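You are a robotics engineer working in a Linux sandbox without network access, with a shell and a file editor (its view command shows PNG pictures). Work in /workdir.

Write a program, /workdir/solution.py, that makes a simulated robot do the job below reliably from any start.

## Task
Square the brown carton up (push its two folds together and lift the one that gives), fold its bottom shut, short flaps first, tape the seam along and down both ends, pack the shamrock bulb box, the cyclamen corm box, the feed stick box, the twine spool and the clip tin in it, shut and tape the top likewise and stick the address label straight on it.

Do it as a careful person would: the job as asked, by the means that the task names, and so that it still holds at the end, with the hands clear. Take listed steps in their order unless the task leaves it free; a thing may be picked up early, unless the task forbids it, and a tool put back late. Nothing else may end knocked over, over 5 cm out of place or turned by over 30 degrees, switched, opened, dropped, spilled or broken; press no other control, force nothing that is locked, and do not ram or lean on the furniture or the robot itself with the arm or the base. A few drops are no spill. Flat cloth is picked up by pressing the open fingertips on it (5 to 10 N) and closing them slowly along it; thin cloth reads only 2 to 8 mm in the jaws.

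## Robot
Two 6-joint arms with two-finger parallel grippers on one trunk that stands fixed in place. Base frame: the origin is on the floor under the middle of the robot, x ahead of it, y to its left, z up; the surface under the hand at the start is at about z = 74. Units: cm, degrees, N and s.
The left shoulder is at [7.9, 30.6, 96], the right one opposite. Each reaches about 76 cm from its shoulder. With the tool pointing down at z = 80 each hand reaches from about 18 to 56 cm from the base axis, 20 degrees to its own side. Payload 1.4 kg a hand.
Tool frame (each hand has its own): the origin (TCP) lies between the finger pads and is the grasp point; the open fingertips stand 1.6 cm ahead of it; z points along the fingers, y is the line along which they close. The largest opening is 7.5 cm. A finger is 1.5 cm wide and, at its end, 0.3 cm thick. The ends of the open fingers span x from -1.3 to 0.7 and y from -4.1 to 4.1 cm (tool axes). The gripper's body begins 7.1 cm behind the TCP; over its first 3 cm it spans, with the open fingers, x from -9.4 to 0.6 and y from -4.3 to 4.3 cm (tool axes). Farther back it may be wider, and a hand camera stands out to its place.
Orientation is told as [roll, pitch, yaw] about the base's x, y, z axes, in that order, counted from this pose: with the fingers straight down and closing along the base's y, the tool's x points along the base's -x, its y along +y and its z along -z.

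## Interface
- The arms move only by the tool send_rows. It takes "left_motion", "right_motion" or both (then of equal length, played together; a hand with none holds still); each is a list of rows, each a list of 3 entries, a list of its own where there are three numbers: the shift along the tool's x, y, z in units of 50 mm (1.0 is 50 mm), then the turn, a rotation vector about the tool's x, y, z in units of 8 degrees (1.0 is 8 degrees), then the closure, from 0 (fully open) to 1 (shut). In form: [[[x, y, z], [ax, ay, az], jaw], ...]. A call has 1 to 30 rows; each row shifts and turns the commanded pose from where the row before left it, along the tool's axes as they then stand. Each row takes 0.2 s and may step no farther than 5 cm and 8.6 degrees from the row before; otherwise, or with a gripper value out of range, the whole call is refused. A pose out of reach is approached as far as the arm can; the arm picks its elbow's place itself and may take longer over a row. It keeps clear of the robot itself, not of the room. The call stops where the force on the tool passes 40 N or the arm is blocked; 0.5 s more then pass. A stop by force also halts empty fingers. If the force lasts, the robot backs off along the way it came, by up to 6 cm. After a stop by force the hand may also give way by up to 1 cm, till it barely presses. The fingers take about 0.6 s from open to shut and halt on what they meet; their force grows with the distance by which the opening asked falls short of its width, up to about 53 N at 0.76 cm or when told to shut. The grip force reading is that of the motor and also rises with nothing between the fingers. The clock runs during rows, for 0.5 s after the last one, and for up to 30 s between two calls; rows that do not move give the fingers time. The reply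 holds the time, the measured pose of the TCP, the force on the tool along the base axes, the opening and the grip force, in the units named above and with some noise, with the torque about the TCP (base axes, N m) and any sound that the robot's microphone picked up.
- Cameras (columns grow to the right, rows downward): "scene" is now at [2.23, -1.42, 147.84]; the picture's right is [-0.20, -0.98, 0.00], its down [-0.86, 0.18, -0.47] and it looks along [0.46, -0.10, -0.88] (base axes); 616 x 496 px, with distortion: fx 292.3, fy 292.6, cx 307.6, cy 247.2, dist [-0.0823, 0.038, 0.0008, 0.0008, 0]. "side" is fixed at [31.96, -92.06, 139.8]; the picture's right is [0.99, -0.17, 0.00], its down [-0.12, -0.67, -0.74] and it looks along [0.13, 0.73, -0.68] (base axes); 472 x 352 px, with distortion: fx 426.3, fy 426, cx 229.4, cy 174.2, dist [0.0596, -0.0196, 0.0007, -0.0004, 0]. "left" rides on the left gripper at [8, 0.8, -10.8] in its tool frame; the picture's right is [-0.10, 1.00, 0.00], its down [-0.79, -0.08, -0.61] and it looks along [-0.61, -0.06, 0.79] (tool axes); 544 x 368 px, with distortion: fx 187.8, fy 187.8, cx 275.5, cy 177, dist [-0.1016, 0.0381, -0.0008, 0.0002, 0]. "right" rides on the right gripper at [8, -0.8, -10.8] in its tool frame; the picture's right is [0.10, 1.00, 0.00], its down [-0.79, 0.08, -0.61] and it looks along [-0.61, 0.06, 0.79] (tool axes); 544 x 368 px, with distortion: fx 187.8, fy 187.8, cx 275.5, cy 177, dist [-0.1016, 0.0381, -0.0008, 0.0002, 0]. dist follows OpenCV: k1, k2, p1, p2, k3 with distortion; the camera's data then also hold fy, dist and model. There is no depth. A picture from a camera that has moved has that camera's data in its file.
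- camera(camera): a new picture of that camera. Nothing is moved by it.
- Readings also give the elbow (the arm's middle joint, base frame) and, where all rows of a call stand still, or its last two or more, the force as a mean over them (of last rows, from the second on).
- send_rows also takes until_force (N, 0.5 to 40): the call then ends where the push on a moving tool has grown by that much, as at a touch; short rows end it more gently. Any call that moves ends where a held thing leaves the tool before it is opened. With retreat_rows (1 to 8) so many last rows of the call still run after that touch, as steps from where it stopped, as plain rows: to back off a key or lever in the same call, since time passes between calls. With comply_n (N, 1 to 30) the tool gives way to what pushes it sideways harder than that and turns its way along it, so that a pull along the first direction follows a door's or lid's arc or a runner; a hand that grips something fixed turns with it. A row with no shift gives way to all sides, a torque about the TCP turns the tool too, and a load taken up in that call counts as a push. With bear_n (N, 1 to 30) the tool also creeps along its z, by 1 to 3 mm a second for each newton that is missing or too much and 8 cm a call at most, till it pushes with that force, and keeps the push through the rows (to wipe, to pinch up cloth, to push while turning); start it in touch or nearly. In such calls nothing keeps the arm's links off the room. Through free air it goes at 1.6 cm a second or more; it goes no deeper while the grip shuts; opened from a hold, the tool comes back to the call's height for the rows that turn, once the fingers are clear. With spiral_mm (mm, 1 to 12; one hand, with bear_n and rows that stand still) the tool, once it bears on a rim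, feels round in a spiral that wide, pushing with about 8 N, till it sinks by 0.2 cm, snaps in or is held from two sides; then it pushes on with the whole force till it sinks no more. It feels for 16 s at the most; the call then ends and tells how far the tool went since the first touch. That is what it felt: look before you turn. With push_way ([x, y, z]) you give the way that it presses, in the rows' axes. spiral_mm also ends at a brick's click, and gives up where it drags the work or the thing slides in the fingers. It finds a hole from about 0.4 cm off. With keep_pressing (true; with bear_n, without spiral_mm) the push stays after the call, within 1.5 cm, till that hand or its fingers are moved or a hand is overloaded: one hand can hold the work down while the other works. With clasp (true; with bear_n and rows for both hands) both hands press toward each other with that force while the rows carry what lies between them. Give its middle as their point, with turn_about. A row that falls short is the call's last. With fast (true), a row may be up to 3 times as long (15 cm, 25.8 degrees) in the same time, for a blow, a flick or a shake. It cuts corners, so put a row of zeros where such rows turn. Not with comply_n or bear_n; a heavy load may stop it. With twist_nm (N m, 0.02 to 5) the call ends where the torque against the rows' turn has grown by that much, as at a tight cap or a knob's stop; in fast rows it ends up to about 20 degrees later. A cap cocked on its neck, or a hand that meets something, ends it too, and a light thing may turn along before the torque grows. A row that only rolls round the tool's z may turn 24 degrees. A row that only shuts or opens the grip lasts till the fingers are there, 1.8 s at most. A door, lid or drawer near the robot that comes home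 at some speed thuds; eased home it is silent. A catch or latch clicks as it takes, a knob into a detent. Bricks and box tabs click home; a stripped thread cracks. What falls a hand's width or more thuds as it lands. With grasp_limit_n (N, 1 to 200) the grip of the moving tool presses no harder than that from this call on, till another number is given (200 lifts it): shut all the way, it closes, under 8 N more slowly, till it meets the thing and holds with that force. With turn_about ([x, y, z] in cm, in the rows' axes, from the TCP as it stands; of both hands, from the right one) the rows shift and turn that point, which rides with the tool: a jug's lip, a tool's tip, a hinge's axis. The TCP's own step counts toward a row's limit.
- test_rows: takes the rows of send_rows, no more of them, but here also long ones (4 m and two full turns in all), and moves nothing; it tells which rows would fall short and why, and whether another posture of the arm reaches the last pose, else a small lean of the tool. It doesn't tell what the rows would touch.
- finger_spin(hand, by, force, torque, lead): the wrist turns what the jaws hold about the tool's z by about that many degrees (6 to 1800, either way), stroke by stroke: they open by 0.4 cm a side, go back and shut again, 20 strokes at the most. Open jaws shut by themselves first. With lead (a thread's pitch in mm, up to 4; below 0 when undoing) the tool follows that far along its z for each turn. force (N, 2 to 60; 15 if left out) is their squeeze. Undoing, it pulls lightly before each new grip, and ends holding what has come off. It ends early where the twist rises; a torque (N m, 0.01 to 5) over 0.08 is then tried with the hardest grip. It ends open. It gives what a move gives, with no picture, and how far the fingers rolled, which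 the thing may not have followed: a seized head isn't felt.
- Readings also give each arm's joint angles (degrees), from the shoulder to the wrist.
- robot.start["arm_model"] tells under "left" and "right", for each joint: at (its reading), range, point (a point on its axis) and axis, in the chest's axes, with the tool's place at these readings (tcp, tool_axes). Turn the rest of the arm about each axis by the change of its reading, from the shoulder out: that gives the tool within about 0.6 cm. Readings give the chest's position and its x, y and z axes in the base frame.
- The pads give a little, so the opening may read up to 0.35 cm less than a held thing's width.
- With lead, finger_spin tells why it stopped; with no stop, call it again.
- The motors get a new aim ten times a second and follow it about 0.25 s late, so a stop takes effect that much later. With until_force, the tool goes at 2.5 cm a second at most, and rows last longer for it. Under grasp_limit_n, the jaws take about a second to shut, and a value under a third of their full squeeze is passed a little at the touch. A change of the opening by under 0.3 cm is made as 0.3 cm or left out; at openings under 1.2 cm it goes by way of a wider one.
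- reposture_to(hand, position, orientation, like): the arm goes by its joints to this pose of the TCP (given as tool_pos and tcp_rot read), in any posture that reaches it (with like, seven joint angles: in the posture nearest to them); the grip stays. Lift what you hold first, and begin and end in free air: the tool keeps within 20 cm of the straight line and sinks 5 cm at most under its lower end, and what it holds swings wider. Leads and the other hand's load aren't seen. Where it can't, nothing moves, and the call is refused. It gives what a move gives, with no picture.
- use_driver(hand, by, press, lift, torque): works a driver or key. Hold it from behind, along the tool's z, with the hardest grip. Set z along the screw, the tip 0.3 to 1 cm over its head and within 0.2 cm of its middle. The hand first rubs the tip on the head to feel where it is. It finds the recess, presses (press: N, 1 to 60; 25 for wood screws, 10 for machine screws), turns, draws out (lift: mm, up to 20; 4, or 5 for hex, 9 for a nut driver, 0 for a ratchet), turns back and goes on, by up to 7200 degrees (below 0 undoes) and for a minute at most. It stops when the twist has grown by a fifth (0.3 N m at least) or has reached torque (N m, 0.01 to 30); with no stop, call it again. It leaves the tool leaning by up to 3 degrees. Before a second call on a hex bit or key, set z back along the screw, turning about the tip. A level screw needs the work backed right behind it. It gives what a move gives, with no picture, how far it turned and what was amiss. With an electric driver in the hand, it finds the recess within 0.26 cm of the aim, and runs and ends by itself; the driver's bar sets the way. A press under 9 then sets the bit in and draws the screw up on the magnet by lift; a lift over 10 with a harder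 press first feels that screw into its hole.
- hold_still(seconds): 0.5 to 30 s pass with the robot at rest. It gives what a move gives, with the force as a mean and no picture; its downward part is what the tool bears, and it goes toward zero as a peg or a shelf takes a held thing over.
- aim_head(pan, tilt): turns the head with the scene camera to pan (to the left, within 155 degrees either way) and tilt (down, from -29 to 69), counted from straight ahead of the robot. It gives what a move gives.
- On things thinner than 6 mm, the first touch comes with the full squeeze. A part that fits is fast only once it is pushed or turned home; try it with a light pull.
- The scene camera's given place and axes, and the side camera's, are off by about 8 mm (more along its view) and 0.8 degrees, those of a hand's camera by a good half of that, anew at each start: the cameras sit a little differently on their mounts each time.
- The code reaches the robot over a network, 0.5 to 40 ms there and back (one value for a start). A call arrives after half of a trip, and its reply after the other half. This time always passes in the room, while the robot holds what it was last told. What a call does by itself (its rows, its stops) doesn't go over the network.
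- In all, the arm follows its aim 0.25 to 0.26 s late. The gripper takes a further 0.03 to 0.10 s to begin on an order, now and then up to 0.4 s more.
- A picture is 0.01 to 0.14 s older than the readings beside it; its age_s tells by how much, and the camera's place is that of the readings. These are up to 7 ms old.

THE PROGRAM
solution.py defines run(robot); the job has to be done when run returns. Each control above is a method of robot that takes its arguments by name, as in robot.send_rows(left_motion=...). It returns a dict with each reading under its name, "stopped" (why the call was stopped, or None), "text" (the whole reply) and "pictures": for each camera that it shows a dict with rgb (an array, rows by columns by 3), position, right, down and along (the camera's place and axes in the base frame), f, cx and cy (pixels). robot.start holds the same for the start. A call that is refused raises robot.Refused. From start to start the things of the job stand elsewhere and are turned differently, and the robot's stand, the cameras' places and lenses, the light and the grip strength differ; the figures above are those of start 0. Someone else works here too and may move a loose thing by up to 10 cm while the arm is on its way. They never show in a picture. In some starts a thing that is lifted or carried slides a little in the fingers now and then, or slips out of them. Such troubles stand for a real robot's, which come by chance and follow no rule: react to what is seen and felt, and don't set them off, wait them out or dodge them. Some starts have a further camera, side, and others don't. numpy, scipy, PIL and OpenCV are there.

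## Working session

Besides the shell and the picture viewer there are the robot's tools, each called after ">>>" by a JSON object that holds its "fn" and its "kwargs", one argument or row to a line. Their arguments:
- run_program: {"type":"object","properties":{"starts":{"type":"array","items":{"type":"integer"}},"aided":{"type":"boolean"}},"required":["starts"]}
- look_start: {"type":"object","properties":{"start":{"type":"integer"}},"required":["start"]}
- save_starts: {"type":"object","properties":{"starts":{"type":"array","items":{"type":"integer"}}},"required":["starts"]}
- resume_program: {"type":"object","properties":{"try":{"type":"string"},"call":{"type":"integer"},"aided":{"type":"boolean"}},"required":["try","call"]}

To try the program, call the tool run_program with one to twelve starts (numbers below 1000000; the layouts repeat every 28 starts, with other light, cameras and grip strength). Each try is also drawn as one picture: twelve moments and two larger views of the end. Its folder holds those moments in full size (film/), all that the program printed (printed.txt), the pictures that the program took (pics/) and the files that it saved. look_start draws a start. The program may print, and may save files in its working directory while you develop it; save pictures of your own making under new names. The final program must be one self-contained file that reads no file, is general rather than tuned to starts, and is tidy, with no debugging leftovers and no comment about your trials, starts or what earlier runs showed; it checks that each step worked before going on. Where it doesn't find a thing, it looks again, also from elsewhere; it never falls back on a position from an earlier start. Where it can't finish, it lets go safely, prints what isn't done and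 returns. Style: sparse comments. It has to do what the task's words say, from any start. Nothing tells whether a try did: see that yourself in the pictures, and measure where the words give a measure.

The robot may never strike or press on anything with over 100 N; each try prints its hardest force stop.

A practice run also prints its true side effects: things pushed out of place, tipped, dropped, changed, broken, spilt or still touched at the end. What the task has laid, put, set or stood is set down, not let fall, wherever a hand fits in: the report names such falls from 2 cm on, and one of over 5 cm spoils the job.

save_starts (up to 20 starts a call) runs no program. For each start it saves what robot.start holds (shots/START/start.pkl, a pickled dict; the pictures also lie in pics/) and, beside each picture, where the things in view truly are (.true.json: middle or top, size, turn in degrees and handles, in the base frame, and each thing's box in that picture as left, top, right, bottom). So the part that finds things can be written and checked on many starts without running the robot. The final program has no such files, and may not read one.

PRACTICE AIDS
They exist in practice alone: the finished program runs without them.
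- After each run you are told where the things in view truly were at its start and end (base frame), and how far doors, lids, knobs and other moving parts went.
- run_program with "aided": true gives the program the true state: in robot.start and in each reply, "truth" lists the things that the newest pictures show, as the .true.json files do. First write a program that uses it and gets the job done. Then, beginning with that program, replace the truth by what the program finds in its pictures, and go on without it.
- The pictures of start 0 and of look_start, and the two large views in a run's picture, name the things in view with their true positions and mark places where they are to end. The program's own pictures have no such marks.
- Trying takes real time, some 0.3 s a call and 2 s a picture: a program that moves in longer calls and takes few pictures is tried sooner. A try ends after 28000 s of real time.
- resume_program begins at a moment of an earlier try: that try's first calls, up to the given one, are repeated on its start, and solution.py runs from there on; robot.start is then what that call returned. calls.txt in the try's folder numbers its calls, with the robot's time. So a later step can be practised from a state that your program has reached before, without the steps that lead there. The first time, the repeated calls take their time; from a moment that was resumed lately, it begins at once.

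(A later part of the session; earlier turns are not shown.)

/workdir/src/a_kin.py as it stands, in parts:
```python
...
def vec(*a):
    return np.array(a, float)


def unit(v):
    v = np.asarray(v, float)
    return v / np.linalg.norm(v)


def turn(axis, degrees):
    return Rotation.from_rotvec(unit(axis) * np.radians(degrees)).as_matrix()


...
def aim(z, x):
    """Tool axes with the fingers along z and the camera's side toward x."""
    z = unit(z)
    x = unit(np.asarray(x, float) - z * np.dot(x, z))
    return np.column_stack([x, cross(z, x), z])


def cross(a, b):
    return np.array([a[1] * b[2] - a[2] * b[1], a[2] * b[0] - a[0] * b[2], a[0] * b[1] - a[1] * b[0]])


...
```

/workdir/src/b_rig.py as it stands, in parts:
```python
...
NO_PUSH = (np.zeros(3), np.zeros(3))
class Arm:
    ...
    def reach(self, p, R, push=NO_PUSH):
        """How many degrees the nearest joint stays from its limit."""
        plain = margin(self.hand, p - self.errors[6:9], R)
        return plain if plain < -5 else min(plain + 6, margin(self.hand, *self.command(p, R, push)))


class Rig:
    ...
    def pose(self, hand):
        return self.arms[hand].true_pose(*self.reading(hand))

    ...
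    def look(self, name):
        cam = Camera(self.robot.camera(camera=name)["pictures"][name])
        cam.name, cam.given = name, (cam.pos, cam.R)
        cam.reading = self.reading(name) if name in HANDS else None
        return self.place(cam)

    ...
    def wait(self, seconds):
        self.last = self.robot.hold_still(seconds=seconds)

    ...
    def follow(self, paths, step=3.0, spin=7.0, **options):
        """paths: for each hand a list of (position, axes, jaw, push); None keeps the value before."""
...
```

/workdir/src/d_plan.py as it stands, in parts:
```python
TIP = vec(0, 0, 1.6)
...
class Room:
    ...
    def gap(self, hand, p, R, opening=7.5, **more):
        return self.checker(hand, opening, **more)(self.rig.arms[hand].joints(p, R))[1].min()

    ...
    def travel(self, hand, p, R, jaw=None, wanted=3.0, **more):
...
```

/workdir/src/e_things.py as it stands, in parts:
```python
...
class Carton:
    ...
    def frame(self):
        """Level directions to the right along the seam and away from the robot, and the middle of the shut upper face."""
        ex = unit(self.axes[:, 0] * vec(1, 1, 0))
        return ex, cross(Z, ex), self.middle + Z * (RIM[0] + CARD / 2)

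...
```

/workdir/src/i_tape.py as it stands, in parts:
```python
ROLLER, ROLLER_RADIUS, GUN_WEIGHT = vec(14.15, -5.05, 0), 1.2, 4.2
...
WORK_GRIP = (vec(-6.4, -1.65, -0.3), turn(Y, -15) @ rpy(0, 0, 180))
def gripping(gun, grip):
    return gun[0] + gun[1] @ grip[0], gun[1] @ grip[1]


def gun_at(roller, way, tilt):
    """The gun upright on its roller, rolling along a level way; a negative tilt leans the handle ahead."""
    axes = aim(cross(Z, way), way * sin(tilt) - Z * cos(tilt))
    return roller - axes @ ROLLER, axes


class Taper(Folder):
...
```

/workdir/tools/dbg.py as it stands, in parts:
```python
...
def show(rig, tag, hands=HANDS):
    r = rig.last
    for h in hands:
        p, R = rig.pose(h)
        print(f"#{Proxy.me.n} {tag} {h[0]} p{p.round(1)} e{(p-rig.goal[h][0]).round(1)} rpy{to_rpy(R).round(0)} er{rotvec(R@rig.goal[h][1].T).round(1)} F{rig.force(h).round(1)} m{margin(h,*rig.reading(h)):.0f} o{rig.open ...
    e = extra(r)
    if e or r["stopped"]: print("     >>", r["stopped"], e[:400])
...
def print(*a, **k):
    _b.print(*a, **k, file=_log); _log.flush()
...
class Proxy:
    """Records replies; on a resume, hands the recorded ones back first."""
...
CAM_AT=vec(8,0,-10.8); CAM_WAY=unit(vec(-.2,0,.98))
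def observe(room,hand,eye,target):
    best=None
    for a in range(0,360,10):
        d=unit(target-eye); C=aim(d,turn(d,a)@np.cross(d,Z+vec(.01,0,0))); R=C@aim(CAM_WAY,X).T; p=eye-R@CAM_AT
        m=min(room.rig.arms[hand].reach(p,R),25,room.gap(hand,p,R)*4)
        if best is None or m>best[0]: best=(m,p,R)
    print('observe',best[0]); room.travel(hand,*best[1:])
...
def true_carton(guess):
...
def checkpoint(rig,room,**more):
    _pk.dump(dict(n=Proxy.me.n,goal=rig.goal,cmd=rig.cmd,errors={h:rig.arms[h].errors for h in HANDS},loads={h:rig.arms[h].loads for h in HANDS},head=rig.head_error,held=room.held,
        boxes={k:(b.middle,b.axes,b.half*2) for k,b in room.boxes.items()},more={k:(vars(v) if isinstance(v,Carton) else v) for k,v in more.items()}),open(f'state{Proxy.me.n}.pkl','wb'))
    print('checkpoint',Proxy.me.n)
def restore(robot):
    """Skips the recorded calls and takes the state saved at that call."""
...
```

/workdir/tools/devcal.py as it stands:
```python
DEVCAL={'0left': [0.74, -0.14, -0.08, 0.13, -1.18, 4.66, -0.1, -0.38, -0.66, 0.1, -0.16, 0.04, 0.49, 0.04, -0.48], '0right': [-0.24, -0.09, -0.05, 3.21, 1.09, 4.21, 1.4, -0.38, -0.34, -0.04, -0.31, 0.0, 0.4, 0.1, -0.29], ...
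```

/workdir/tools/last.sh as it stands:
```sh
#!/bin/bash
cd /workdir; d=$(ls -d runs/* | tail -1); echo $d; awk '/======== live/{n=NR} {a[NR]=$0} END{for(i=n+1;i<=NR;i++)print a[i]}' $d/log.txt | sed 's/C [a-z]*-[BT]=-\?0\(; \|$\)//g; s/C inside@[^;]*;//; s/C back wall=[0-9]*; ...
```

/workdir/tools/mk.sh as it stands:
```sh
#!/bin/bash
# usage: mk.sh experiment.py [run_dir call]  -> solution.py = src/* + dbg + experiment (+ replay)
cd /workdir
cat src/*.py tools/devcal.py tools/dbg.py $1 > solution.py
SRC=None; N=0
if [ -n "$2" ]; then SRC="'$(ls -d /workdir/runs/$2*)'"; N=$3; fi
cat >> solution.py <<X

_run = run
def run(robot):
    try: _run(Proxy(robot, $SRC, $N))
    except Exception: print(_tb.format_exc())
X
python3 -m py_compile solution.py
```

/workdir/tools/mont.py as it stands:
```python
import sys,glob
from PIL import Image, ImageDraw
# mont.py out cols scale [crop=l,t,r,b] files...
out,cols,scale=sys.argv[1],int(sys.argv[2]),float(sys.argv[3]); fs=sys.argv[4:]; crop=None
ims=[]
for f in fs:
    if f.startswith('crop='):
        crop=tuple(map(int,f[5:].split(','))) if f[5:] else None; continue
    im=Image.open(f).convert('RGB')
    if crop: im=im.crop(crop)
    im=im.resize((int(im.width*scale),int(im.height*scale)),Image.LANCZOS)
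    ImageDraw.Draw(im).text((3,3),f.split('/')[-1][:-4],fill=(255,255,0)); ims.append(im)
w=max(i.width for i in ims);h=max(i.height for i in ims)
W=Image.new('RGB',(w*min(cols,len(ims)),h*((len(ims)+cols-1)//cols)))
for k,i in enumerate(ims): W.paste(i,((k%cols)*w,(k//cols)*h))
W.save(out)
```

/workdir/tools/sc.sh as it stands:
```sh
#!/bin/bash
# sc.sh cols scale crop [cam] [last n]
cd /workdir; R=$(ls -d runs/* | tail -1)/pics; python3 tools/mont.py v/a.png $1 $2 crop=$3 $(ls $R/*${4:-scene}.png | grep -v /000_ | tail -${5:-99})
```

>>> {"fn": "resume_program", "kwargs": {
  "try": "040_start4",
  "call": 63,
  "aided": true
}}

```text
start 4: the program ran to its end; ended at 224 s after 26 calls; force stops 0; side effects: parcel back bottom is still touched; parcel front bottom is still touched; sp gun is still touched; picture: runs/041_start4/film.png
truly, at the start (base frame, cm): brown carton middle [49.5, -6.5, 74.2], turned -90.0 degrees; shamrock bulb box middle [50.2, 33.1, 76.0], turned 86.0 degrees; brown carton inside top [45.0, -6.5, 82.8], turned -90.0 degrees; cyclamen corm box middle [58.4, 27.0, 76.0], turned 121.0 degrees; feed stick box middle [41.2, 25.3, 75.2], turned 130.0 degrees; twine spool middle [69.4, 27.5, 75.9], turned 145.0 degrees; clip tin middle [39.6, 13.8, 75.5], turned -174.0 degrees; address label middle [59.0, 14.0, 81.5], turned -90.0 degrees; brown carton front bottom flap middle [40.1, -6.5, 74.2], turned to 0.0 degrees (shut 90.0, open 0.0); brown carton left bottom flap middle [40.5, -3.0, 74.9], turned to 0.0 degrees (shut 90.0, open 0.0); brown carton back bottom flap middle [40.1, -23.5, 75.2], turned to 0.0 degrees (shut 90.0, open 0.0); brown carton left wall middle [49.5, -3.0, 74.9], turned to 2.0 degrees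 (shut 90.0, open 0.0); brown carton right bottom flap middle [40.5, -27.0, 74.5], turned to -0.0 degrees (shut 90.0, open 0.0); brown carton back wall middle [49.5, -23.5, 75.2], turned to 178.0 degrees (shut 90.0, open 0.0); spider plantlet middle [49.9, 73.3, 79.8], turned 90.0 degrees; brown carton right wall middle [49.5, -27.0, 74.5], turned to 2.0 degrees (shut 90.0, open 0.0)
truly, at the end (base frame, cm): brown carton middle [35.3, -15.7, 87.6], turned -79.0 degrees; shamrock bulb box middle [50.2, 33.1, 76.0], turned 86.0 degrees; brown carton inside top [43.9, -14.1, 92.1], turned -79.0 degrees; cyclamen corm box middle [58.4, 27.0, 76.0], turned 121.0 degrees; feed stick box middle [41.2, 25.3, 75.2], turned 130.0 degrees; twine spool middle [69.4, 27.5, 75.9], turned 145.0 degrees; clip tin middle [39.6, 13.8, 75.5], turned -174.0 degrees; address label middle [59.0, 14.0, 81.5], turned -90.0 degrees; brown carton left bottom flap middle [42.4, -6.4, 92.3], turned to 89.6 degrees (shut 90.0, open 0.0); brown carton left wall middle [41.6, -2.1, 87.6], turned to 89.9 degrees (shut 90.0, open 0.0); red tape gun middle [48.3, -38.1, 99.5], turned 104.0 degrees; brown carton back bottom flap middle [48.2, -13.3, 93.0], turned to 86.5 degrees (shut 90.0, open 0.0); brown carton front bottom flap middle [39.6, -14.9, 92.8], turned to 88.2 degrees (shut 90.0, open 0.0); brown carton back wall middle [52.4, -12.5, 87.6], turned to 90.1 degrees (shut 90.0, open 0.0); brown carton left top flap middle [41.6, -2.1, 78.7], turned to 0.0 degrees (shut 90.0, open 0.0); brown carton right bottom flap middle [45.3, -21.8, 92.4], turned to 89.6 degrees (shut 90.0, open 0.0)
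truly, parts that move: brown carton front bottom flap turns from 90 (shut) to 0 (open) degrees: 0 at the start, -1.5 to 88.2 on the way, 88.2 at the end; brown carton left bottom flap turns from 90 (shut) to 0 (open) degrees: 0 at the start, 0 to 97.3 on the way, 89.6 at the end; brown carton back bottom flap turns from 90 (shut) to 0 (open) degrees: 0 at the start, -1.5 to 86.5 on the way, 86.5 at the end; brown carton left wall turns from 90 (shut) to 0 (open) degrees: 2 at the start, 2 to 90.2 on the way, 89.9 at the end; brown carton right bottom flap turns from 90 (shut) to 0 (open) degrees: -0 at the start, -0 to 93.6 on the way, 89.6 at the end; brown carton back wall turns from 90 (shut) to 0 (open) degrees: 178 at the start, 89.8 to 178 on the way, 90.1 at the end; brown carton right wall turns from 90 (shut) to 0 (open) degrees: 2 at the start, 2 to 90.2 on the way, 90 at the end; brown carton left top flap turns from 90 (shut) to 0 (open) degrees: 0 at the start, 0 to 0 on the way, 0 at the end
```

```bash
cd /workdir && tools/last.sh | cut -c1-200; tools/sc.sh 2 1.3 180,100,500,370 scene 4
```

```text
runs/041_start4
flap2 right cost 0.1 margins [15, 28, 24, 22, 18, 16] z [ 0.18  0.56 -0.81] [-0.    0.58 -0.82] x [-0.98  0.04 -0.19] [-1.   -0.08 -0.05]
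flap0 left cost 0.0 margins [65, 64, 63, 63, 62, 62] z [ 0.38 -0.68 -0.62] [ 0.37 -0.67 -0.64] x [ 0.47  0.72 -0.5 ] [ 0.46  0.73 -0.5 ]
#66 flat l p[ 40.4 -12.9  94.6] e[-0.4 -0.5  0.8] rpy[  44.  -31. -124.] er[-1.3 -0.4 -0.7] F[-2.3  1.8  3.7] m62 o0.0
#66 flat r p[ 46.9 -15.6  94.7] e[0.4 0.1 0.6] rpy[35. -5.  4.] er[ 0.1 -1.6 -0.5] F[-1.2  2.2  4.5] m18 o0.0
     carton [ 43.8 -14.1  87.6] moved[-0.   0.1 -0. ] turned[ 0.  0. -0.] shear 90 flaps [[88, 90, 86, 90], [1, 0, 1, 0]] (11 parts, res 0.1)
     carton [ 43.8 -14.1  87.6] moved[-0.   0.1 -0. ] turned[ 0.  0. -0.] shear 90 flaps [[43, 87, 43, 87], [1, 0, 1, 0]] (11 parts, res 0.1)
     carton [ 43.8 -14.1  87.6] moved[ 0. -0. -0.] turned[-0. -0.  0.] shear 90 flaps [[43, 87, 43, 87], [1, 0, 1, 0]] (10 parts, res 0.1)
    {'name': 'red tape gun', 'centre': [48.3, -38.1, 99.4], 'size': [30.7, 12.5, 5.8], 'yaw': 105.0, 'tilt': 89, 'foot_top_z': [83.0, 115.8], 'handles': [[48.5, -38.5, 108.9]]}
checkpoint 86
hold left cost 0.0 margins [38, 43, 47, 51] z [ 0.12 -0.63 -0.77] [ 0.12 -0.63 -0.77] x [-0.14  0.75 -0.64] [-0.14  0.75 -0.64]
#88 hold l p[42.5 -4.9 94.5] e[0.3 0.3 0.1] rpy[  1. -40. -79.] er[ 0.4 -0.5  0.4] F[ 0.8 -1.  11.8] m50 o7.45
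#88 hold r p[ 48.5 -38.2 106.7] e[-0.2  0.1 -0.1] rpy[ 39. -70. -27.] er[ 0.1  0.4 -0.1] F[ 1.2 -0.3 -2.8] m52 o2.17
     carton [ 43.8 -14.1  87.6] moved[-0.  0. -0.] turned[0. 0. 0.] shear 90 flaps [[88, 90, 86, 90], [1, 0, 1, 0]] (8 parts, res 0.1)
checkpoint 89
```

View /workdir/v/a.png

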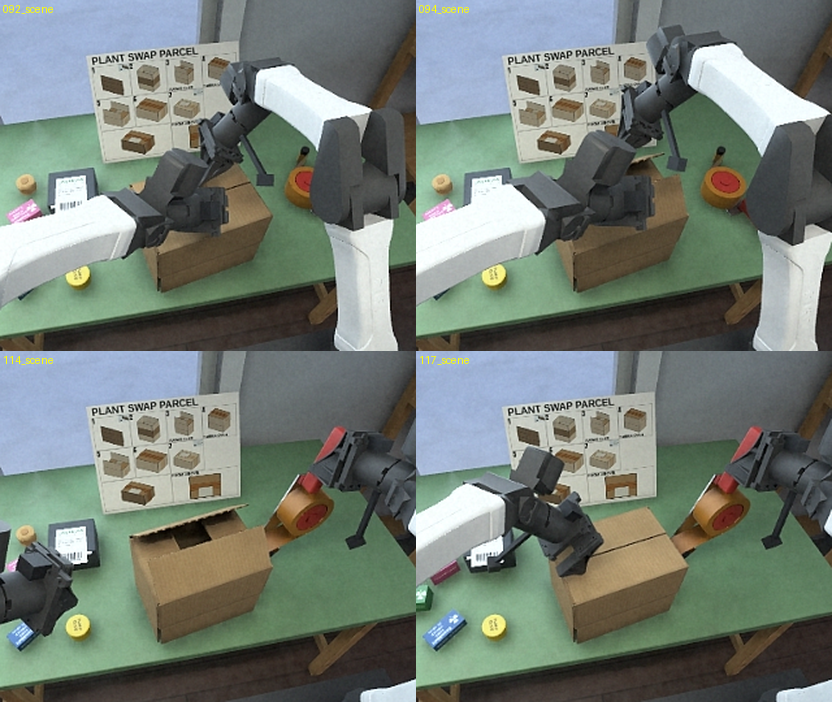

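```bash
cd /workdir && ls shots/4/pics/*.png; cat > exp/e20.py <<'E'
def run(robot):
    rig,room,d=restore(robot); c=d['c']; H=Taper(rig,room); H.carton=c
    ex,ey,top=c.frame(); PT=(ROLLER-WORK_GRIP[0])@WORK_GRIP[1]
    def go(s,z,th,F=np.zeros(3),Lf=0,step=.6):
        p,R=gripping(gun_at(top+ex*s+Z*z,-ex,th),WORK_GRIP)
        ok=rig.follow({'right':[(p,R,1,(F,PT))],'left':[(None,None,None,(-Z*14+ex*Lf,TIP))]},step=step,spin=3)
    names=set()
    def pics(tag):
        rig.wait(.5); show(rig,tag); rig.look('scene'); true_carton(c)
        p,R=rig.pose('right'); r=p+R@PT-top; print('     roller',round(r@ex,1),round(r@ey,1),round(r[2],1))
        for t in Proxy.me.newest['truth']:
            if 'tape' in t['name']: print('    ',t)
    go(13.6,-5.5,12); go(13.5,-5.5,12,-ex*6,5); pics('press')
    go(13.5,-.5,12,-ex*6+Z*2,5); pics('up')
    go(13.2,.8,8,(-ex-Z)*4.2,4); go(12.2,1.3,4,-Z*6-ex*2,2); go(7,1.3,0,-Z*6-ex*2,2); pics('top')
    go(0,1.3,0,-Z*6-ex*2,2); pics('mid')
    checkpoint(rig,room,c=c)
E
tools/mk.sh exp/e20.py 041 89; python3 tools/dry.py
```

```text
shots/4/pics/000_left.png
shots/4/pics/000_right.png
shots/4/pics/000_scene.png
shots/4/pics/000_side.png
======== live from 89
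checkpoint 104
 1s
```

>>> {"fn": "resume_program", "kwargs": {
  "try": "041_start4",
  "call": 89,
  "aided": true
}}

```text
start 4: the program ran to its end; ended at 243 s after 15 calls; force stops 0; side effects: parcel back bottom is still touched; parcel front bottom is still touched; sp gun is still touched; picture: runs/042_start4/film.png
truly, at the start (base frame, cm): brown carton middle [49.5, -6.5, 74.2], turned -90.0 degrees; shamrock bulb box middle [50.2, 33.1, 76.0], turned 86.0 degrees; brown carton inside top [45.0, -6.5, 82.8], turned -90.0 degrees; cyclamen corm box middle [58.4, 27.0, 76.0], turned 121.0 degrees; feed stick box middle [41.2, 25.3, 75.2], turned 130.0 degrees; twine spool middle [69.4, 27.5, 75.9], turned 145.0 degrees; clip tin middle [39.6, 13.8, 75.5], turned -174.0 degrees; address label middle [59.0, 14.0, 81.5], turned -90.0 degrees; brown carton front bottom flap middle [40.1, -6.5, 74.2], turned to 0.0 degrees (shut 90.0, open 0.0); brown carton left bottom flap middle [40.5, -3.0, 74.9], turned to 0.0 degrees (shut 90.0, open 0.0); brown carton back bottom flap middle [40.1, -23.5, 75.2], turned to 0.0 degrees (shut 90.0, open 0.0); brown carton left wall middle [49.5, -3.0, 74.9], turned to 2.0 degrees (shut 90.0, open 0.0); brown carton right bottom flap middle [40.5, -27.0, 74.5], turned to -0.0 degrees (shut 90.0, open 0.0); brown carton back wall middle [49.5, -23.5, 75.2], turned to 178.0 degrees (shut 90.0, open 0.0); spider plantlet middle [49.9, 73.3, 79.8], turned 90.0 degrees; brown carton right wall middle [49.5, -27.0, 74.5], turned to 2.0 degrees (shut 90.0, open 0.0)
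truly, at the end (base frame, cm): brown carton middle [33.7, -14.1, 87.7], turned -86.0 degrees; shamrock bulb box middle [50.2, 33.1, 76.0], turned 86.0 degrees; brown carton inside top [42.4, -13.6, 92.1], turned -86.0 degrees; cyclamen corm box middle [58.4, 27.0, 76.0], turned 121.0 degrees; feed stick box middle [41.2, 25.3, 75.2], turned 130.0 degrees; twine spool middle [69.4, 27.5, 75.9], turned 145.0 degrees; clip tin middle [39.6, 13.8, 75.5], turned -174.0 degrees; address label middle [59.0, 14.0, 81.5], turned -90.0 degrees; brown carton left bottom flap middle [41.9, -5.5, 92.3], turned to 90.0 degrees (shut 90.0, open 0.0); brown carton left wall middle [41.6, -1.2, 87.6], turned to 91.2 degrees (shut 90.0, open 0.0); red tape gun middle [42.5, -27.2, 103.8], turned -115.0 degrees; brown carton back bottom flap middle [46.7, -12.9, 92.7], turned to 90.3 degrees (shut 90.0, open 0.0); brown carton front bottom flap middle [38.0, -13.8, 92.7], turned to 90.3 degrees (shut 90.0, open 0.0); brown carton back wall middle [51.0, -12.7, 87.6], turned to 88.8 degrees (shut 90.0, open 0.0); brown carton left top flap middle [41.6, -1.2, 78.7], turned to 0.0 degrees (shut 90.0, open 0.0); brown carton right bottom flap middle [42.8, -21.2, 92.3], turned to 90.0 degrees (shut 90.0, open 0.0)
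truly, parts that move: brown carton front bottom flap turns from 90 (shut) to 0 (open) degrees: 0 at the start, 0 to 90.3 on the way, 90.3 at the end; brown carton left bottom flap turns from 90 (shut) to 0 (open) degrees: 0 at the start, 0 to 90 on the way, 90 at the end; brown carton back bottom flap turns from 90 (shut) to 0 (open) degrees: 0 at the start, 0 to 90.3 on the way, 90.3 at the end; brown carton left wall turns from 90 (shut) to 0 (open) degrees: 2 at the start, 2 to 91.2 on the way, 91.2 at the end; brown carton right bottom flap turns from 90 (shut) to 0 (open) degrees: -0 at the start, -0 to 90 on the way, 90 at the end; brown carton back wall turns from 90 (shut) to 0 (open) degrees: 178 at the start, 88.8 to 178 on the way, 88.8 at the end; brown carton right wall turns from 90 (shut) to 0 (open) degrees: 2 at the start, 2 to 90 on the way, 90 at the end; brown carton left top flap turns from 90 (shut) to 0 (open) degrees: 0 at the start, 0 to 0 on the way, 0 at the end
```

```bash
cd /workdir && tools/last.sh | cut -c1-200; tools/sc.sh 2 1.6 230,160,480,350 scene 4
```

```text
runs/042_start4
#92 press l p[42.3 -5.2 94.3] e[0.1 0.  0. ] rpy[  1. -40. -80.] er[ 0.  -0.4 -0. ] F[-1.   4.5 13.1] m51 o7.45
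#92 press r p[ 48.  -34.7 106.7] e[-0.1  0.  -0.1] rpy[ 40. -70. -27.] er[0.4 0.3 0.4] F[ 2.2 -6.8 -2.8] m51 o2.17
     carton [ 43.8 -14.1  87.6] moved[ 0.  0. -0.] turned[ 0. -0.  0.] shear 90 flaps [[90, 90, 89, 90], [1, 0, 1, 0]] (8 parts, res 0.1)
     roller 13.3 -0.2 -5.5
     {'name': 'red tape gun', 'centre': [47.9, -35.2, 99.6], 'size': [30.7, 12.5, 5.8], 'yaw': 103.0, 'tilt': 90, 'foot_top_z': [83.2, 115.9], 'handles': [[48.0, -35.5, 109.1]]}
#95 up l p[42.3 -5.2 94.3] e[0.1 0.  0. ] rpy[  1. -40. -80.] er[ 0.  -0.4 -0. ] F[-0.7  4.5 13.3] m51 o7.45
#95 up r p[ 48.1 -34.6 112.3] e[0.1 0.2 0.5] rpy[ 42. -71. -30.] er[ 0.6 -1.   0.5] F[ 1.1 -4.9 -5.6] m57 o2.17
     carton [ 43.8 -14.1  87.6] moved[-0. -0. -0.] turned[-0.  0. -0.] shear 90 flaps [[90, 90, 89, 90], [1, 0, 1, 0]] (8 parts, res 0.1)
     roller 13.2 0.4 0.0
     {'name': 'red tape gun', 'centre': [48.2, -35.1, 105.1], 'size': [30.7, 12.5, 5.8], 'yaw': 96.0, 'tilt': 91, 'foot_top_z': [88.7, 121.4], 'handles': [[48.1, -35.4, 114.6]]}
#100 top l p[42.3 -5.  94.2] e[ 0.1  0.2 -0.1] rpy[  0. -40. -79.] er[ 0.3 -0.3  0.2] F[-0.2  2.2 14.3] m51 o7.45
#100 top r p[ 45.8 -27.6 110.6] e[-0.2 -3.3 -4.1] rpy[-20. -66.  25.] er[-9.3  6.4 -4.5] F[ 2.1 -7.6 -3.4] m61 o2.17
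     carton [ 43.8 -14.1  87.6] moved[-0.1 -0.   0. ] turned[-0. -0. -0.] shear 90 flaps [[90, 90, 90, 90], [1, 0, 1, 0]] (8 parts, res 0.1)
     roller 13.0 -3.6 -2.8
     {'name': 'red tape gun', 'centre': [45.1, -30.7, 104.1], 'size': [30.7, 12.5, 5.8], 'yaw': -125.0, 'tilt': 82, 'foot_top_z': [87.7, 120.5], 'handles': [[46.0, -27.4, 113.0]]}
#103 mid l p[42.  -4.6 94.2] e[-0.2  0.6 -0.1] rpy[ -0. -39. -79.] er[1.2 0.4 0.3] F[-0.4  2.8 14.5] m49 o7.51
#103 mid r p[ 43.6 -22.8 109.7] e[-1.2 -5.4 -5. ] rpy[-33. -60.  35.] er[-17.6   8.7  -6.7] F[ -0.1 -10.7  -3. ] m61 o2.23
     carton [ 42.3 -13.4  87.6] moved[-1.5  0.7  0. ] turned[-0.  0. -7.] shear 91 flaps [[90, 90, 90, 90], [1, 0, 1, 0]] (8 parts, res 0.1)
     roller 10.5 -6.3 -3.4
     {'name': 'red tape gun', 'centre': [42.5, -27.2, 103.8], 'size': [30.7, 12.5, 5.8], 'yaw': -115.0, 'tilt': 79, 'foot_top_z': [87.0, 120.6], 'handles': [[43.9, -22.4, 111.9]]}
checkpoint 104
```

View /workdir/v/a.png

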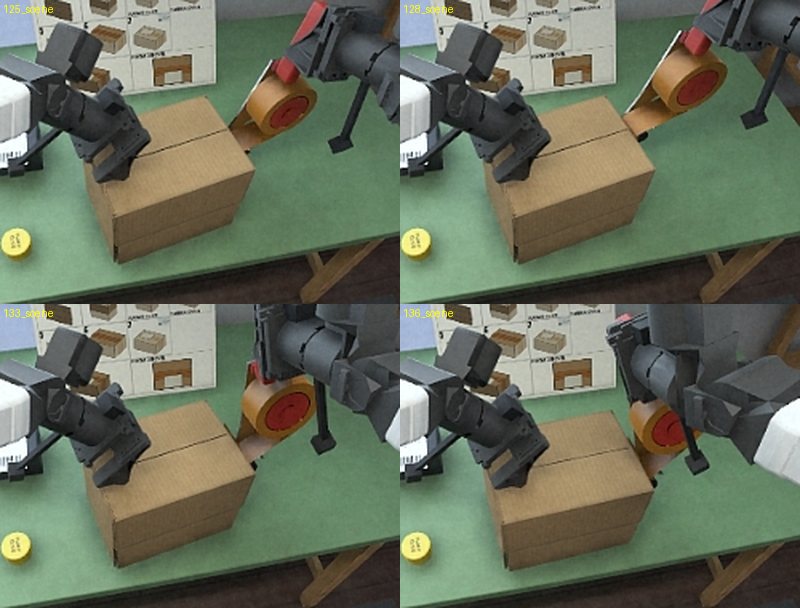

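```bash
cd /workdir && python3 - <<'E'
s=open('/workdir/exp/e20.py').read()
s=s[:s.index("    go(13.6")]+'''    go(13.6,-5.5,12); go(13.5,-5.5,12,-ex*6,5); pics('press')
    go(13.5,-1.5,12,-ex*6+Z*2,5); pics('up')
    go(13.5,0,12,-ex*2+Z*2,2); go(13.3,2.2,10,Z*1,0); pics('over'); go(10.5,2.2,4,-ex*1,1); go(10,1.3,4,-ex,1); pics('on'); go(9,1.3,0,-Z*6-ex*2,2); go(6,1.3,0,-Z*6-ex*2,2); pics('top')
    go(0,1.3,0,-Z*6-ex*2,2); pics('mid')
    checkpoint(rig,room,c=c)
'''
s=s.replace("rig.look('scene'); true_carton(c)","rig.look('side'); true_carton(c)").replace("show(rig,tag);","show(rig,tag,['right']);").replace("if 'tape' in t['name']: print('    ',t)","if 'tape' in t['name'] and 'gun' not in t['name']: print('    ',t)")
open('/workdir/exp/e20.py','w').write(s)
E
tools/mk.sh exp/e20.py 041 89
```

```text
(no output)
```

>>> {"fn": "resume_program", "kwargs": {
  "try": "041_start4",
  "call": 89,
  "aided": true
}}

```text
start 4: the program ran to its end; ended at 247 s after 22 calls; force stops 0; side effects: parcel back bottom is still touched; parcel front bottom is still touched; sp gun is still touched; picture: runs/043_start4/film.png
truly, at the start (base frame, cm): brown carton middle [49.5, -6.5, 74.2], turned -90.0 degrees; shamrock bulb box middle [50.2, 33.1, 76.0], turned 86.0 degrees; brown carton inside top [45.0, -6.5, 82.8], turned -90.0 degrees; cyclamen corm box middle [58.4, 27.0, 76.0], turned 121.0 degrees; feed stick box middle [41.2, 25.3, 75.2], turned 130.0 degrees; twine spool middle [69.4, 27.5, 75.9], turned 145.0 degrees; clip tin middle [39.6, 13.8, 75.5], turned -174.0 degrees; address label middle [59.0, 14.0, 81.5], turned -90.0 degrees; brown carton front bottom flap middle [40.1, -6.5, 74.2], turned to 0.0 degrees (shut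 90.0, open 0.0); brown carton left bottom flap middle [40.5, -3.0, 74.9], turned to 0.0 degrees (shut 90.0, open 0.0); brown carton back bottom flap middle [40.1, -23.5, 75.2], turned to 0.0 degrees (shut 90.0, open 0.0); brown carton left wall middle [49.5, -3.0, 74.9], turned to 2.0 degrees (shut 90.0, open 0.0); brown carton right bottom flap middle [40.5, -27.0, 74.5], turned to -0.0 degrees (shut 90.0, open 0.0); brown carton back wall middle [49.5, -23.5, 75.2], turned to 178.0 degrees (shut 90.0, open 0.0); spider plantlet middle [49.9, 73.3, 79.8], turned 90.0 degrees; brown carton right wall middle [49.5, -27.0, 74.5], turned to 2.0 degrees (shut 90.0, open 0.0)
truly, at the end (base frame, cm): brown carton middle [35.2, -15.7, 87.6], turned -79.0 degrees; shamrock bulb box middle [50.2, 33.1, 76.0], turned 86.0 degrees; brown carton inside top [43.8, -14.1, 92.1], turned -79.0 degrees; cyclamen corm box middle [58.4, 27.0, 76.0], turned 121.0 degrees; feed stick box middle [41.2, 25.3, 75.2], turned 130.0 degrees; twine spool middle [69.4, 27.5, 75.9], turned 145.0 degrees; clip tin middle [39.6, 13.8, 75.5], turned -174.0 degrees; address label middle [59.0, 14.0, 81.5], turned -90.0 degrees; brown carton left bottom flap middle [42.3, -6.4, 92.3], turned to 90.0 degrees (shut 90.0, open 0.0); brown carton left wall middle [41.5, -2.1, 87.6], turned to 90.0 degrees (shut 90.0, open 0.0); red tape gun middle [44.6, -17.8, 108.0], turned 97.0 degrees; brown carton back bottom flap middle [48.1, -13.3, 92.7], turned to 90.2 degrees (shut 90.0, open 0.0); brown carton front bottom flap middle [39.5, -14.9, 92.7], turned to 90.3 degrees (shut 90.0, open 0.0); brown carton back wall middle [52.3, -12.5, 87.6], turned to 90.0 degrees (shut 90.0, open 0.0); brown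 carton left top flap middle [41.5, -2.1, 78.7], turned to 0.0 degrees (shut 90.0, open 0.0); brown carton right bottom flap middle [45.2, -21.8, 92.3], turned to 90.0 degrees (shut 90.0, open 0.0)
truly, parts that move: brown carton front bottom flap turns from 90 (shut) to 0 (open) degrees: 0 at the start, 0 to 90.3 on the way, 90.3 at the end; brown carton left bottom flap turns from 90 (shut) to 0 (open) degrees: 0 at the start, 0 to 90 on the way, 90 at the end; brown carton back bottom flap turns from 90 (shut) to 0 (open) degrees: 0 at the start, 0 to 90.2 on the way, 90.2 at the end; brown carton left wall turns from 90 (shut) to 0 (open) degrees: 2 at the start, 2 to 90 on the way, 90 at the end; brown carton right bottom flap turns from 90 (shut) to 0 (open) degrees: -0 at the start, -0 to 90 on the way, 90 at the end; brown carton back wall turns from 90 (shut) to 0 (open) degrees: 178 at the start, 90 to 178 on the way, 90 at the end; brown carton right wall turns from 90 (shut) to 0 (open) degrees: 2 at the start, 2 to 2 on the way, 2 at the end; brown carton left top flap turns from 90 (shut) to 0 (open) degrees: 0 at the start, 0 to 0 on the way, 0 at the end
```

```bash
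cd /workdir && tools/last.sh | cut -c1-200; tools/sc.sh 3 1.8 140,40,310,220 side 6
```

```text
runs/043_start4
#92 press r p[ 47.9 -34.7 106.8] e[-0.1  0.   0. ] rpy[ 40. -70. -27.] er[0.4 0.3 0.3] F[ 2.2 -6.8 -2.7] m51 o2.17
     carton [ 43.8 -14.1  87.6] moved[ 0.  0. -0.] turned[ 0. -0.  0.] shear 90 flaps [[90, 90, 89, 90], [1, 0, 1, 0]] (8 parts, res 0.1)
     roller 13.3 -0.2 -5.4
#95 up r p[ 48.1 -34.6 111.3] e[0.1 0.1 0.5] rpy[ 42. -71. -30.] er[ 0.6 -0.9  0.4] F[ 1.4 -4.9 -5.5] m57 o2.17
     carton [ 43.8 -14.1  87.6] moved[ 0.  0. -0.] turned[ 0. -0.  0.] shear 90 flaps [[90, 90, 89, 90], [1, 0, 1, 0]] (8 parts, res 0.1)
     roller 13.2 0.4 -1.0
#99 over r p[ 47.9 -33.8 115.3] e[0.1 0.1 0.6] rpy[ 38. -73. -25.] er[ 0.5 -1.3  0.2] F[ 0.2 -0.3 -4.1] m60 o2.17
     carton [ 43.8 -14.1  87.6] moved[-0. -0. -0.] turned[-0.  0. -0.] shear 90 flaps [[90, 90, 90, 90], [1, 0, 1, 0]] (8 parts, res 0.1)
     roller 13.1 0.5 2.8
#103 on r p[ 46.8 -27.9 114.8] e[-0.1  0.7  0.4] rpy[ 22. -75.  -9.] er[ 1.9 -0.4  1.5] F[ 1.6 -0.4 -1.6] m63 o2.17
     carton [ 43.8 -14.1  87.6] moved[-0. -0.  0.] turned[-0. -0. -0.] shear 90 flaps [[90, 90, 90, 90], [1, 0, 1, 0]] (8 parts, res 0.1)
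     roller 8.7 0.2 1.8
#107 top r p[ 45.6 -22.2 114.9] e[-0.3  1.1  0.1] rpy[ 10. -75.   3.] er[2.6 0.3 1.9] F[ 0.8 -0.9  2.2] m63 o2.17
     carton [ 43.7 -14.1  87.6] moved[-0.1 -0.  -0. ] turned[-0.  0. -0.] shear 90 flaps [[90, 90, 90, 90], [1, 0, 1, 0]] (8 parts, res 0.1)
     roller 4.0 -0.1 1.6
#110 mid r p[ 44.3 -16.5 114.9] e[-0.4  0.9  0.2] rpy[ 10. -75.   3.] er[2.6 0.2 2. ] F[-0.5 -1.1  1.3] m63 o2.17
     carton [ 43.7 -14.1  87.6] moved[-0.1 -0.  -0. ] turned[-0.  0. -0.] shear 90 flaps [[90, 90, 90, 90], [1, 0, 1, 0]] (8 parts, res 0.1)
     roller -1.9 -0.3 1.6
checkpoint 111
```

View /workdir/v/a.png

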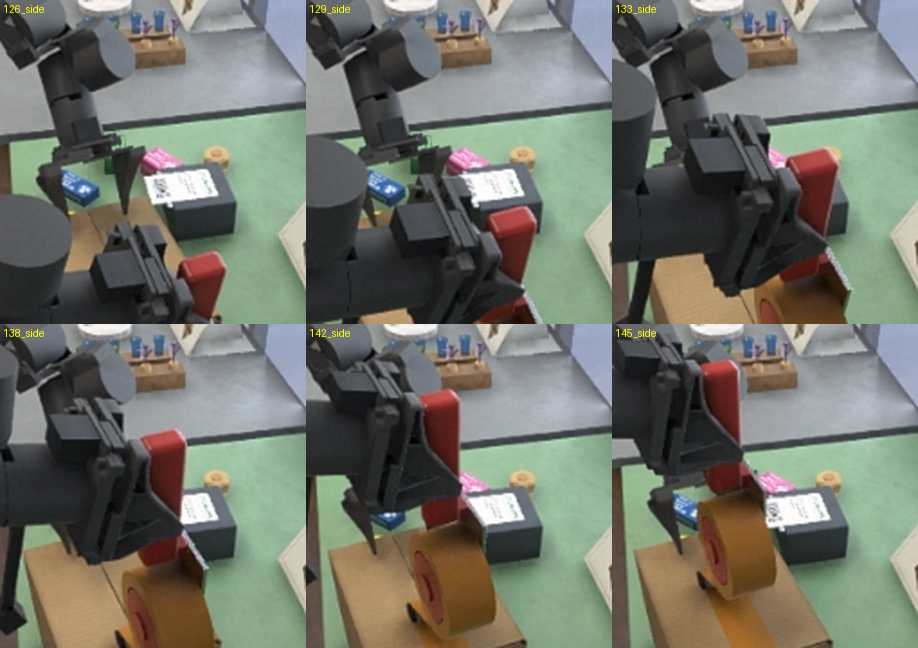

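```bash
cd /workdir && tools/sc.sh 3 2 160,150,320,330 side 3
```

```text
(no output)
```

View /workdir/v/a.png

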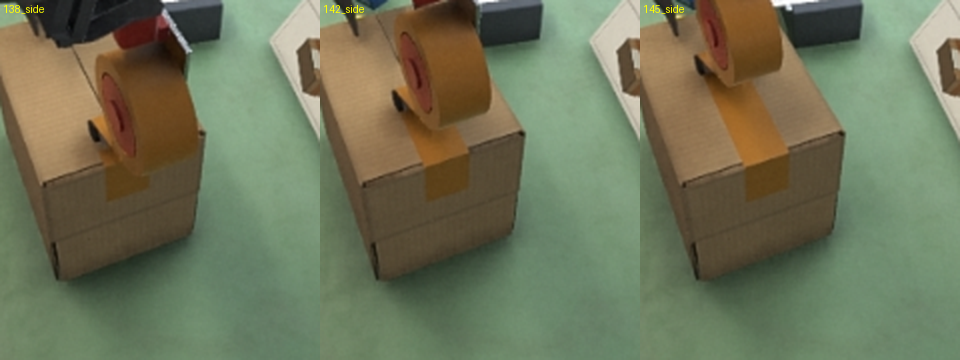

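```bash
cd /workdir && cat > exp/e21.py <<'E'
def run(robot):
    rig,room,d=restore(robot); c=d['c']; H=Taper(rig,room); H.carton=c
    ex,ey,top=c.frame(); PT=(ROLLER-WORK_GRIP[0])@WORK_GRIP[1]
    def go(s,z,th,F=np.zeros(3),step=.6):
        p,R=gripping(gun_at(top+ex*s+Z*z,-ex,th),WORK_GRIP)
        ok=rig.follow({'right':[(p,R,1,(F,PT))]},step=step,spin=3)
    def pics(tag):
        rig.wait(.5); show(rig,tag,['right']); rig.look('left'); rig.look('scene'); true_carton(c)
        p,R=rig.pose('right'); r=p+R@PT-top; print('     roller',round(r@ex,1),round(r@ey,1),round(r[2],1))
    go(-1,1.3,0,-Z*6)
    p=rig.goal['left'][0]; rig.follow({'left':[(p,None,None,NO_PUSH),(p+Z*4-ex*4,),(p+Z*5-ex*16,)]},step=1)
    observe(room,'left',vec(55,22,90),top-ex*12-Z*3); pics('free'); checkpoint(rig,room,c=c)
    go(-6,1.3,-15,-Z*6); go(-11,1.3,-35,-Z*5); pics('end')
    go(-12.3,1.3,-50,-Z*2); go(-13.3,.7,-55); go(-13.4,-1,-55); pics('corner'); checkpoint(rig,room,c=c)
    go(-13.0,-5.5,-55); pics('down'); checkpoint(rig,room,c=c)
    go(-13.0,-5.5,-42); pics('tilt')
    go(-13.6,-5.5,-28); pics('tilt')
    go(-18,-5.5,-28); pics('away')
E
tools/mk.sh exp/e21.py 043 111; python3 tools/dry.py
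```

```text
======== live from 111
observe -35.32906879662704
Traceback (most recent call last):
  File "/workdir/solution.py", line 975, in run
  File "/workdir/solution.py", line 965, in run
  File "/workdir/solution.py", line 901, in observe
  File "/workdir/solution.py", line 473, in travel
<run_path>.Failed: the left arm does not reach [44. 14. 92.]

 0s
```

```bash
cd /workdir && python3 - <<'E'
s=open('/workdir/tools/dbg.py').read()
s+='''
def observe_any(room,hand,eyes,target,extra=()):
    best=None
    for eye in eyes:
      for tilt in (vec(-.2,0,.98),vec(.1,0,1),vec(-.2,.4,.9),vec(-.2,-.4,.9)):
        for a in range(0,360,20):
            d=unit(target-eye); C=aim(d,turn(d,a)@np.cross(d,Z+vec(.01,0,0))); R=C@aim(tilt,X).T; p=eye-R@CAM_AT
            m=min(room.rig.arms[hand].reach(p,R),20)
            if m>6: m=min(m,room.gap(hand,p,R,0,extra=extra)*4)
            if best is None or m>best[0]+.5: best=(m,p,R,eye)
    print('observe',best[0],best[3]); room.travel(hand,*best[1:3],jaw=1,extra=extra)
'''
open('/workdir/tools/dbg.py','w').write(s)
E
sed -i "s/observe(room,'left',vec(55,22,90),top-ex\*12-Z\*3)/observe_any(room,'left',[vec(48,30,86),vec(45,34,88),vec(40,32,86)],top-ex*12-Z*3,c.panels())/" exp/e21.py; tools/mk.sh exp/e21.py 043 111; python3 tools/dry.py
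```

```text
======== live from 111
observe 15.256185758669147 [40. 32. 86.]
checkpoint 117
checkpoint 128
checkpoint 132
 1s
```

>>> {"fn": "resume_program", "kwargs": {
  "try": "043_start4",
  "call": 111,
  "aided": true
}}

```text
start 4: the program ran to its end; ended at 288 s after 33 calls; force stops 0; side effects: sp gun is still touched; picture: runs/044_start4/film.png
truly, at the start (base frame, cm): brown carton middle [49.5, -6.5, 74.2], turned -90.0 degrees; shamrock bulb box middle [50.2, 33.1, 76.0], turned 86.0 degrees; brown carton inside top [45.0, -6.5, 82.8], turned -90.0 degrees; cyclamen corm box middle [58.4, 27.0, 76.0], turned 121.0 degrees; feed stick box middle [41.2, 25.3, 75.2], turned 130.0 degrees; twine spool middle [69.4, 27.5, 75.9], turned 145.0 degrees; clip tin middle [39.6, 13.8, 75.5], turned -174.0 degrees; address label middle [59.0, 14.0, 81.5], turned -90.0 degrees; brown carton front bottom flap middle [40.1, -6.5, 74.2], turned to 0.0 degrees (shut 90.0, open 0.0); brown carton left bottom flap middle [40.5, -3.0, 74.9], turned to 0.0 degrees (shut 90.0, open 0.0); brown carton back bottom flap middle [40.1, -23.5, 75.2], turned to 0.0 degrees (shut 90.0, open 0.0); brown carton left wall middle [49.5, -3.0, 74.9], turned to 2.0 degrees (shut 90.0, open 0.0); brown carton right bottom flap middle [40.5, -27.0, 74.5], turned to -0.0 degrees (shut 90.0, open 0.0); brown carton back wall middle [49.5, -23.5, 75.2], turned to 178.0 degrees (shut 90.0, open 0.0); spider plantlet middle [49.9, 73.3, 79.8], turned 90.0 degrees; brown carton right wall middle [49.5, -27.0, 74.5], turned to 2.0 degrees (shut 90.0, open 0.0)
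truly, at the end (base frame, cm): brown carton middle [36.9, -21.4, 87.6], turned -77.0 degrees; shamrock bulb box middle [50.2, 33.1, 76.0], turned 86.0 degrees; brown carton inside top [45.3, -19.4, 92.1], turned -77.0 degrees; cyclamen corm box middle [58.4, 27.0, 76.0], turned 121.0 degrees; feed stick box middle [41.2, 25.3, 75.2], turned 130.0 degrees; twine spool middle [69.4, 27.5, 75.9], turned 145.0 degrees; clip tin middle [39.6, 13.8, 75.5], turned -174.0 degrees; address label middle [59.0, 14.0, 81.5], turned -90.0 degrees; red tape gun middle [39.8, 6.1, 101.8], turned -81.0 degrees; label feeder middle [61.6, 14.0, 77.7], turned -90.0 degrees; brown carton left wall middle [42.6, -7.5, 87.6], turned to 89.9 degrees (shut 90.0, open 0.0); brown carton left bottom flap middle [43.5, -11.7, 92.3], turned to 89.9 degrees (shut 90.0, open 0.0); brown carton left top flap middle [42.6, -7.5, 78.7], turned to 0.1 degrees (shut 90.0, open 0.0); brown carton back bottom flap middle [49.6, -18.4, 92.7], turned to 90.1 degrees (shut 90.0, open 0.0); brown carton front bottom flap middle [41.1, -20.4, 92.7], turned to 90.2 degrees (shut 90.0, open 0.0); brown carton back wall middle [53.8, -17.4, 87.6], turned to 90.1 degrees (shut 90.0, open 0.0)
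truly, parts that move: brown carton front bottom flap turns from 90 (shut) to 0 (open) degrees: 0 at the start, 0 to 90.3 on the way, 90.2 at the end; brown carton left bottom flap turns from 90 (shut) to 0 (open) degrees: 0 at the start, 0 to 90 on the way, 89.9 at the end; brown carton back bottom flap turns from 90 (shut) to 0 (open) degrees: 0 at the start, 0 to 90.2 on the way, 90.1 at the end; brown carton left wall turns from 90 (shut) to 0 (open) degrees: 2 at the start, 2 to 90 on the way, 89.9 at the end; brown carton right bottom flap turns from 90 (shut) to 0 (open) degrees: -0 at the start, -0 to 90 on the way, 89.9 at the end; brown carton back wall turns from 90 (shut) to 0 (open) degrees: 178 at the start, 90 to 178 on the way, 90.1 at the end; brown carton right wall turns from 90 (shut) to 0 (open) degrees: 2 at the start, 2 to 2 on the way, 2 at the end; brown carton left top flap turns from 90 (shut) to 0 (open) degrees: 0 at the start, 0 to 0.1 on the way, 0.1 at the end
```

```bash
cd /workdir && tools/last.sh | cut -c1-200; tools/sc.sh 4 1 130,20,420,300 left 7
```

```text
runs/044_start4
observe 15.256185758669147 [40. 32. 86.]
#115 free r p[ 44.3 -16.1 115. ] e[-0.3  0.3  0.2] rpy[  4. -75.   7.] er[ 1.1 -0.1  0.6] F[-0.8 -0.6  1.4] m64 o2.17
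     carton [ 43.8 -14.1  87.6] moved[-0.1 -0.   0. ] turned[-0. -0. -0.] shear 90 flaps [[90, 90, 90, 90], [1, 0, 1, 0]] (7 parts, res 0.1)
     roller -1.7 -0.1 1.6
checkpoint 117
#120 end r p[ 40.3   5.2 113.3] e[-0.2 -0.5  0.3] rpy[-70. -52.  76.] er[-0.2 -0.2 -0.4] F[-0.4 -1.8  0.6] m28 o2.17
     carton [ 43.8 -14.1  87.6] moved[-0.1 -0.   0. ] turned[ 0. -0. -0.] shear 90 flaps [[90, 90, 90, 90], [1, 0, 1, 0]] (8 parts, res 0.1)
     roller -10.5 -0.2 1.6
#126 corner r p[ 38.7  13.7 107.5] e[-0.2 -0.   1. ] rpy[-80. -35.  83.] er[ 1.3 -0.3  0.5] F[ 0.5  2.3 -1.3] m18 o2.17
     carton [ 43.8 -14.2  87.6] moved[-0.  -0.1 -0. ] turned[ 0. -0. -0.] shear 90 flaps [[90, 90, 90, 90], [1, 0, 1, 0]] (7 parts, res 0.1)
     roller -13.7 0.0 -0.3
checkpoint 128
#130 down r p[ 38.4  13.3 105.6] e[-0.6 -0.1  3.6] rpy[-82. -30.  85.] er[-4.2 -1.2  1. ] F[0.9 5.  5.8] m17 o2.17
     carton [ 43.8 -15.9  87.6] moved[-0.  -1.9 -0. ] turned[0. 0. 0.] shear 90 flaps [[90, 90, 90, 90], [1, 0, 1, 0]] (7 parts, res 0.1)
     roller -12.0 -0.3 -0.7
checkpoint 132
#134 tilt r p[ 38.8   9.5 109.5] e[-0.8 -0.3  4.6] rpy[-80. -44.  82.] er[-2.3 -3.6 -0.5] F[-0.7  1.6  6.1] m20 o2.17
     carton [ 43.9 -15.9  87.6] moved[ 0.1 -1.9 -0. ] turned[0. 0. 0.] shear 90 flaps [[90, 90, 90, 90], [1, 0, 1, 0]] (7 parts, res 0.1)
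     roller -12.0 -0.0 -0.3
#138 tilt r p[ 40.    4.8 112.5] e[-0.4 -1.1  5.4] rpy[-74. -59.  78.] er[-0.8 -5.4 -2.1] F[-1.2  1.8  8.4] m26 o2.17
     carton [ 44.5 -15.8  87.6] moved[ 0.6 -1.8  0. ] turned[-0. -0.  0.] shear 90 flaps [[90, 90, 90, 90], [1, 0, 1, 0]] (7 parts, res 0.1)
     roller -12.0 0.9 0.1
#142 away r p[ 39.2  10.4 107.4] e[-0.4  0.3  0.3] rpy[-65. -59.  72.] er[ 0.6 -0.8 -0.2] F[ 0.2  1.8 -4.1] m27 o2.17
     carton [ 45.4 -19.4  87.6] moved[ 1.5 -5.3 -0. ] turned[ 0. -0.  3.] shear 90 flaps [[90, 90, 90, 90], [1, 0, 1, 0]] (7 parts, res 0.1)
     roller -18.5 -0.0 -5.3
```

View /workdir/v/a.png

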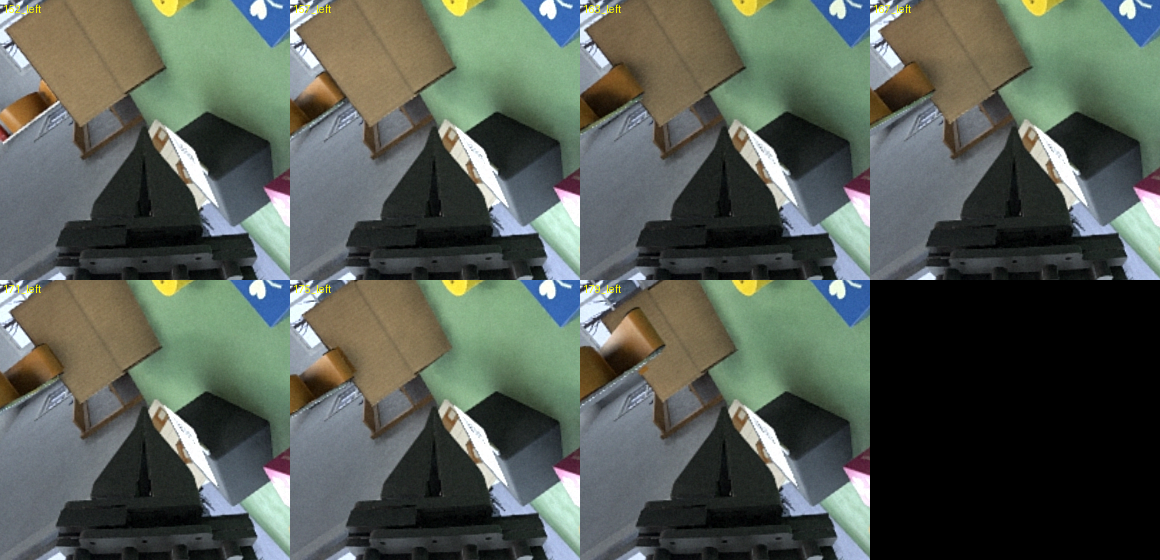

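```bash
cd /workdir && tools/sc.sh 3 2.6 225,185,345,300 scene 6; cp v/a.png v/b.png; ls runs/024*/pics runs/025*/pics | head -30
```

```text
runs/024_start4/pics:
000_left.json
000_left.png
000_right.json
000_right.png
000_scene.json
000_scene.png
000_side.json
000_side.png
007_scene.json
007_scene.png
015_scene.json
015_scene.png
022_scene.json
022_scene.png
026_scene.json
026_scene.png
030_left.json
030_left.png

runs/025_start4/pics:
027_scene.json
027_scene.png
034_left.json
034_left.png
037_left.json
037_left.png
041_left.json
041_left.png
045_left.json
```

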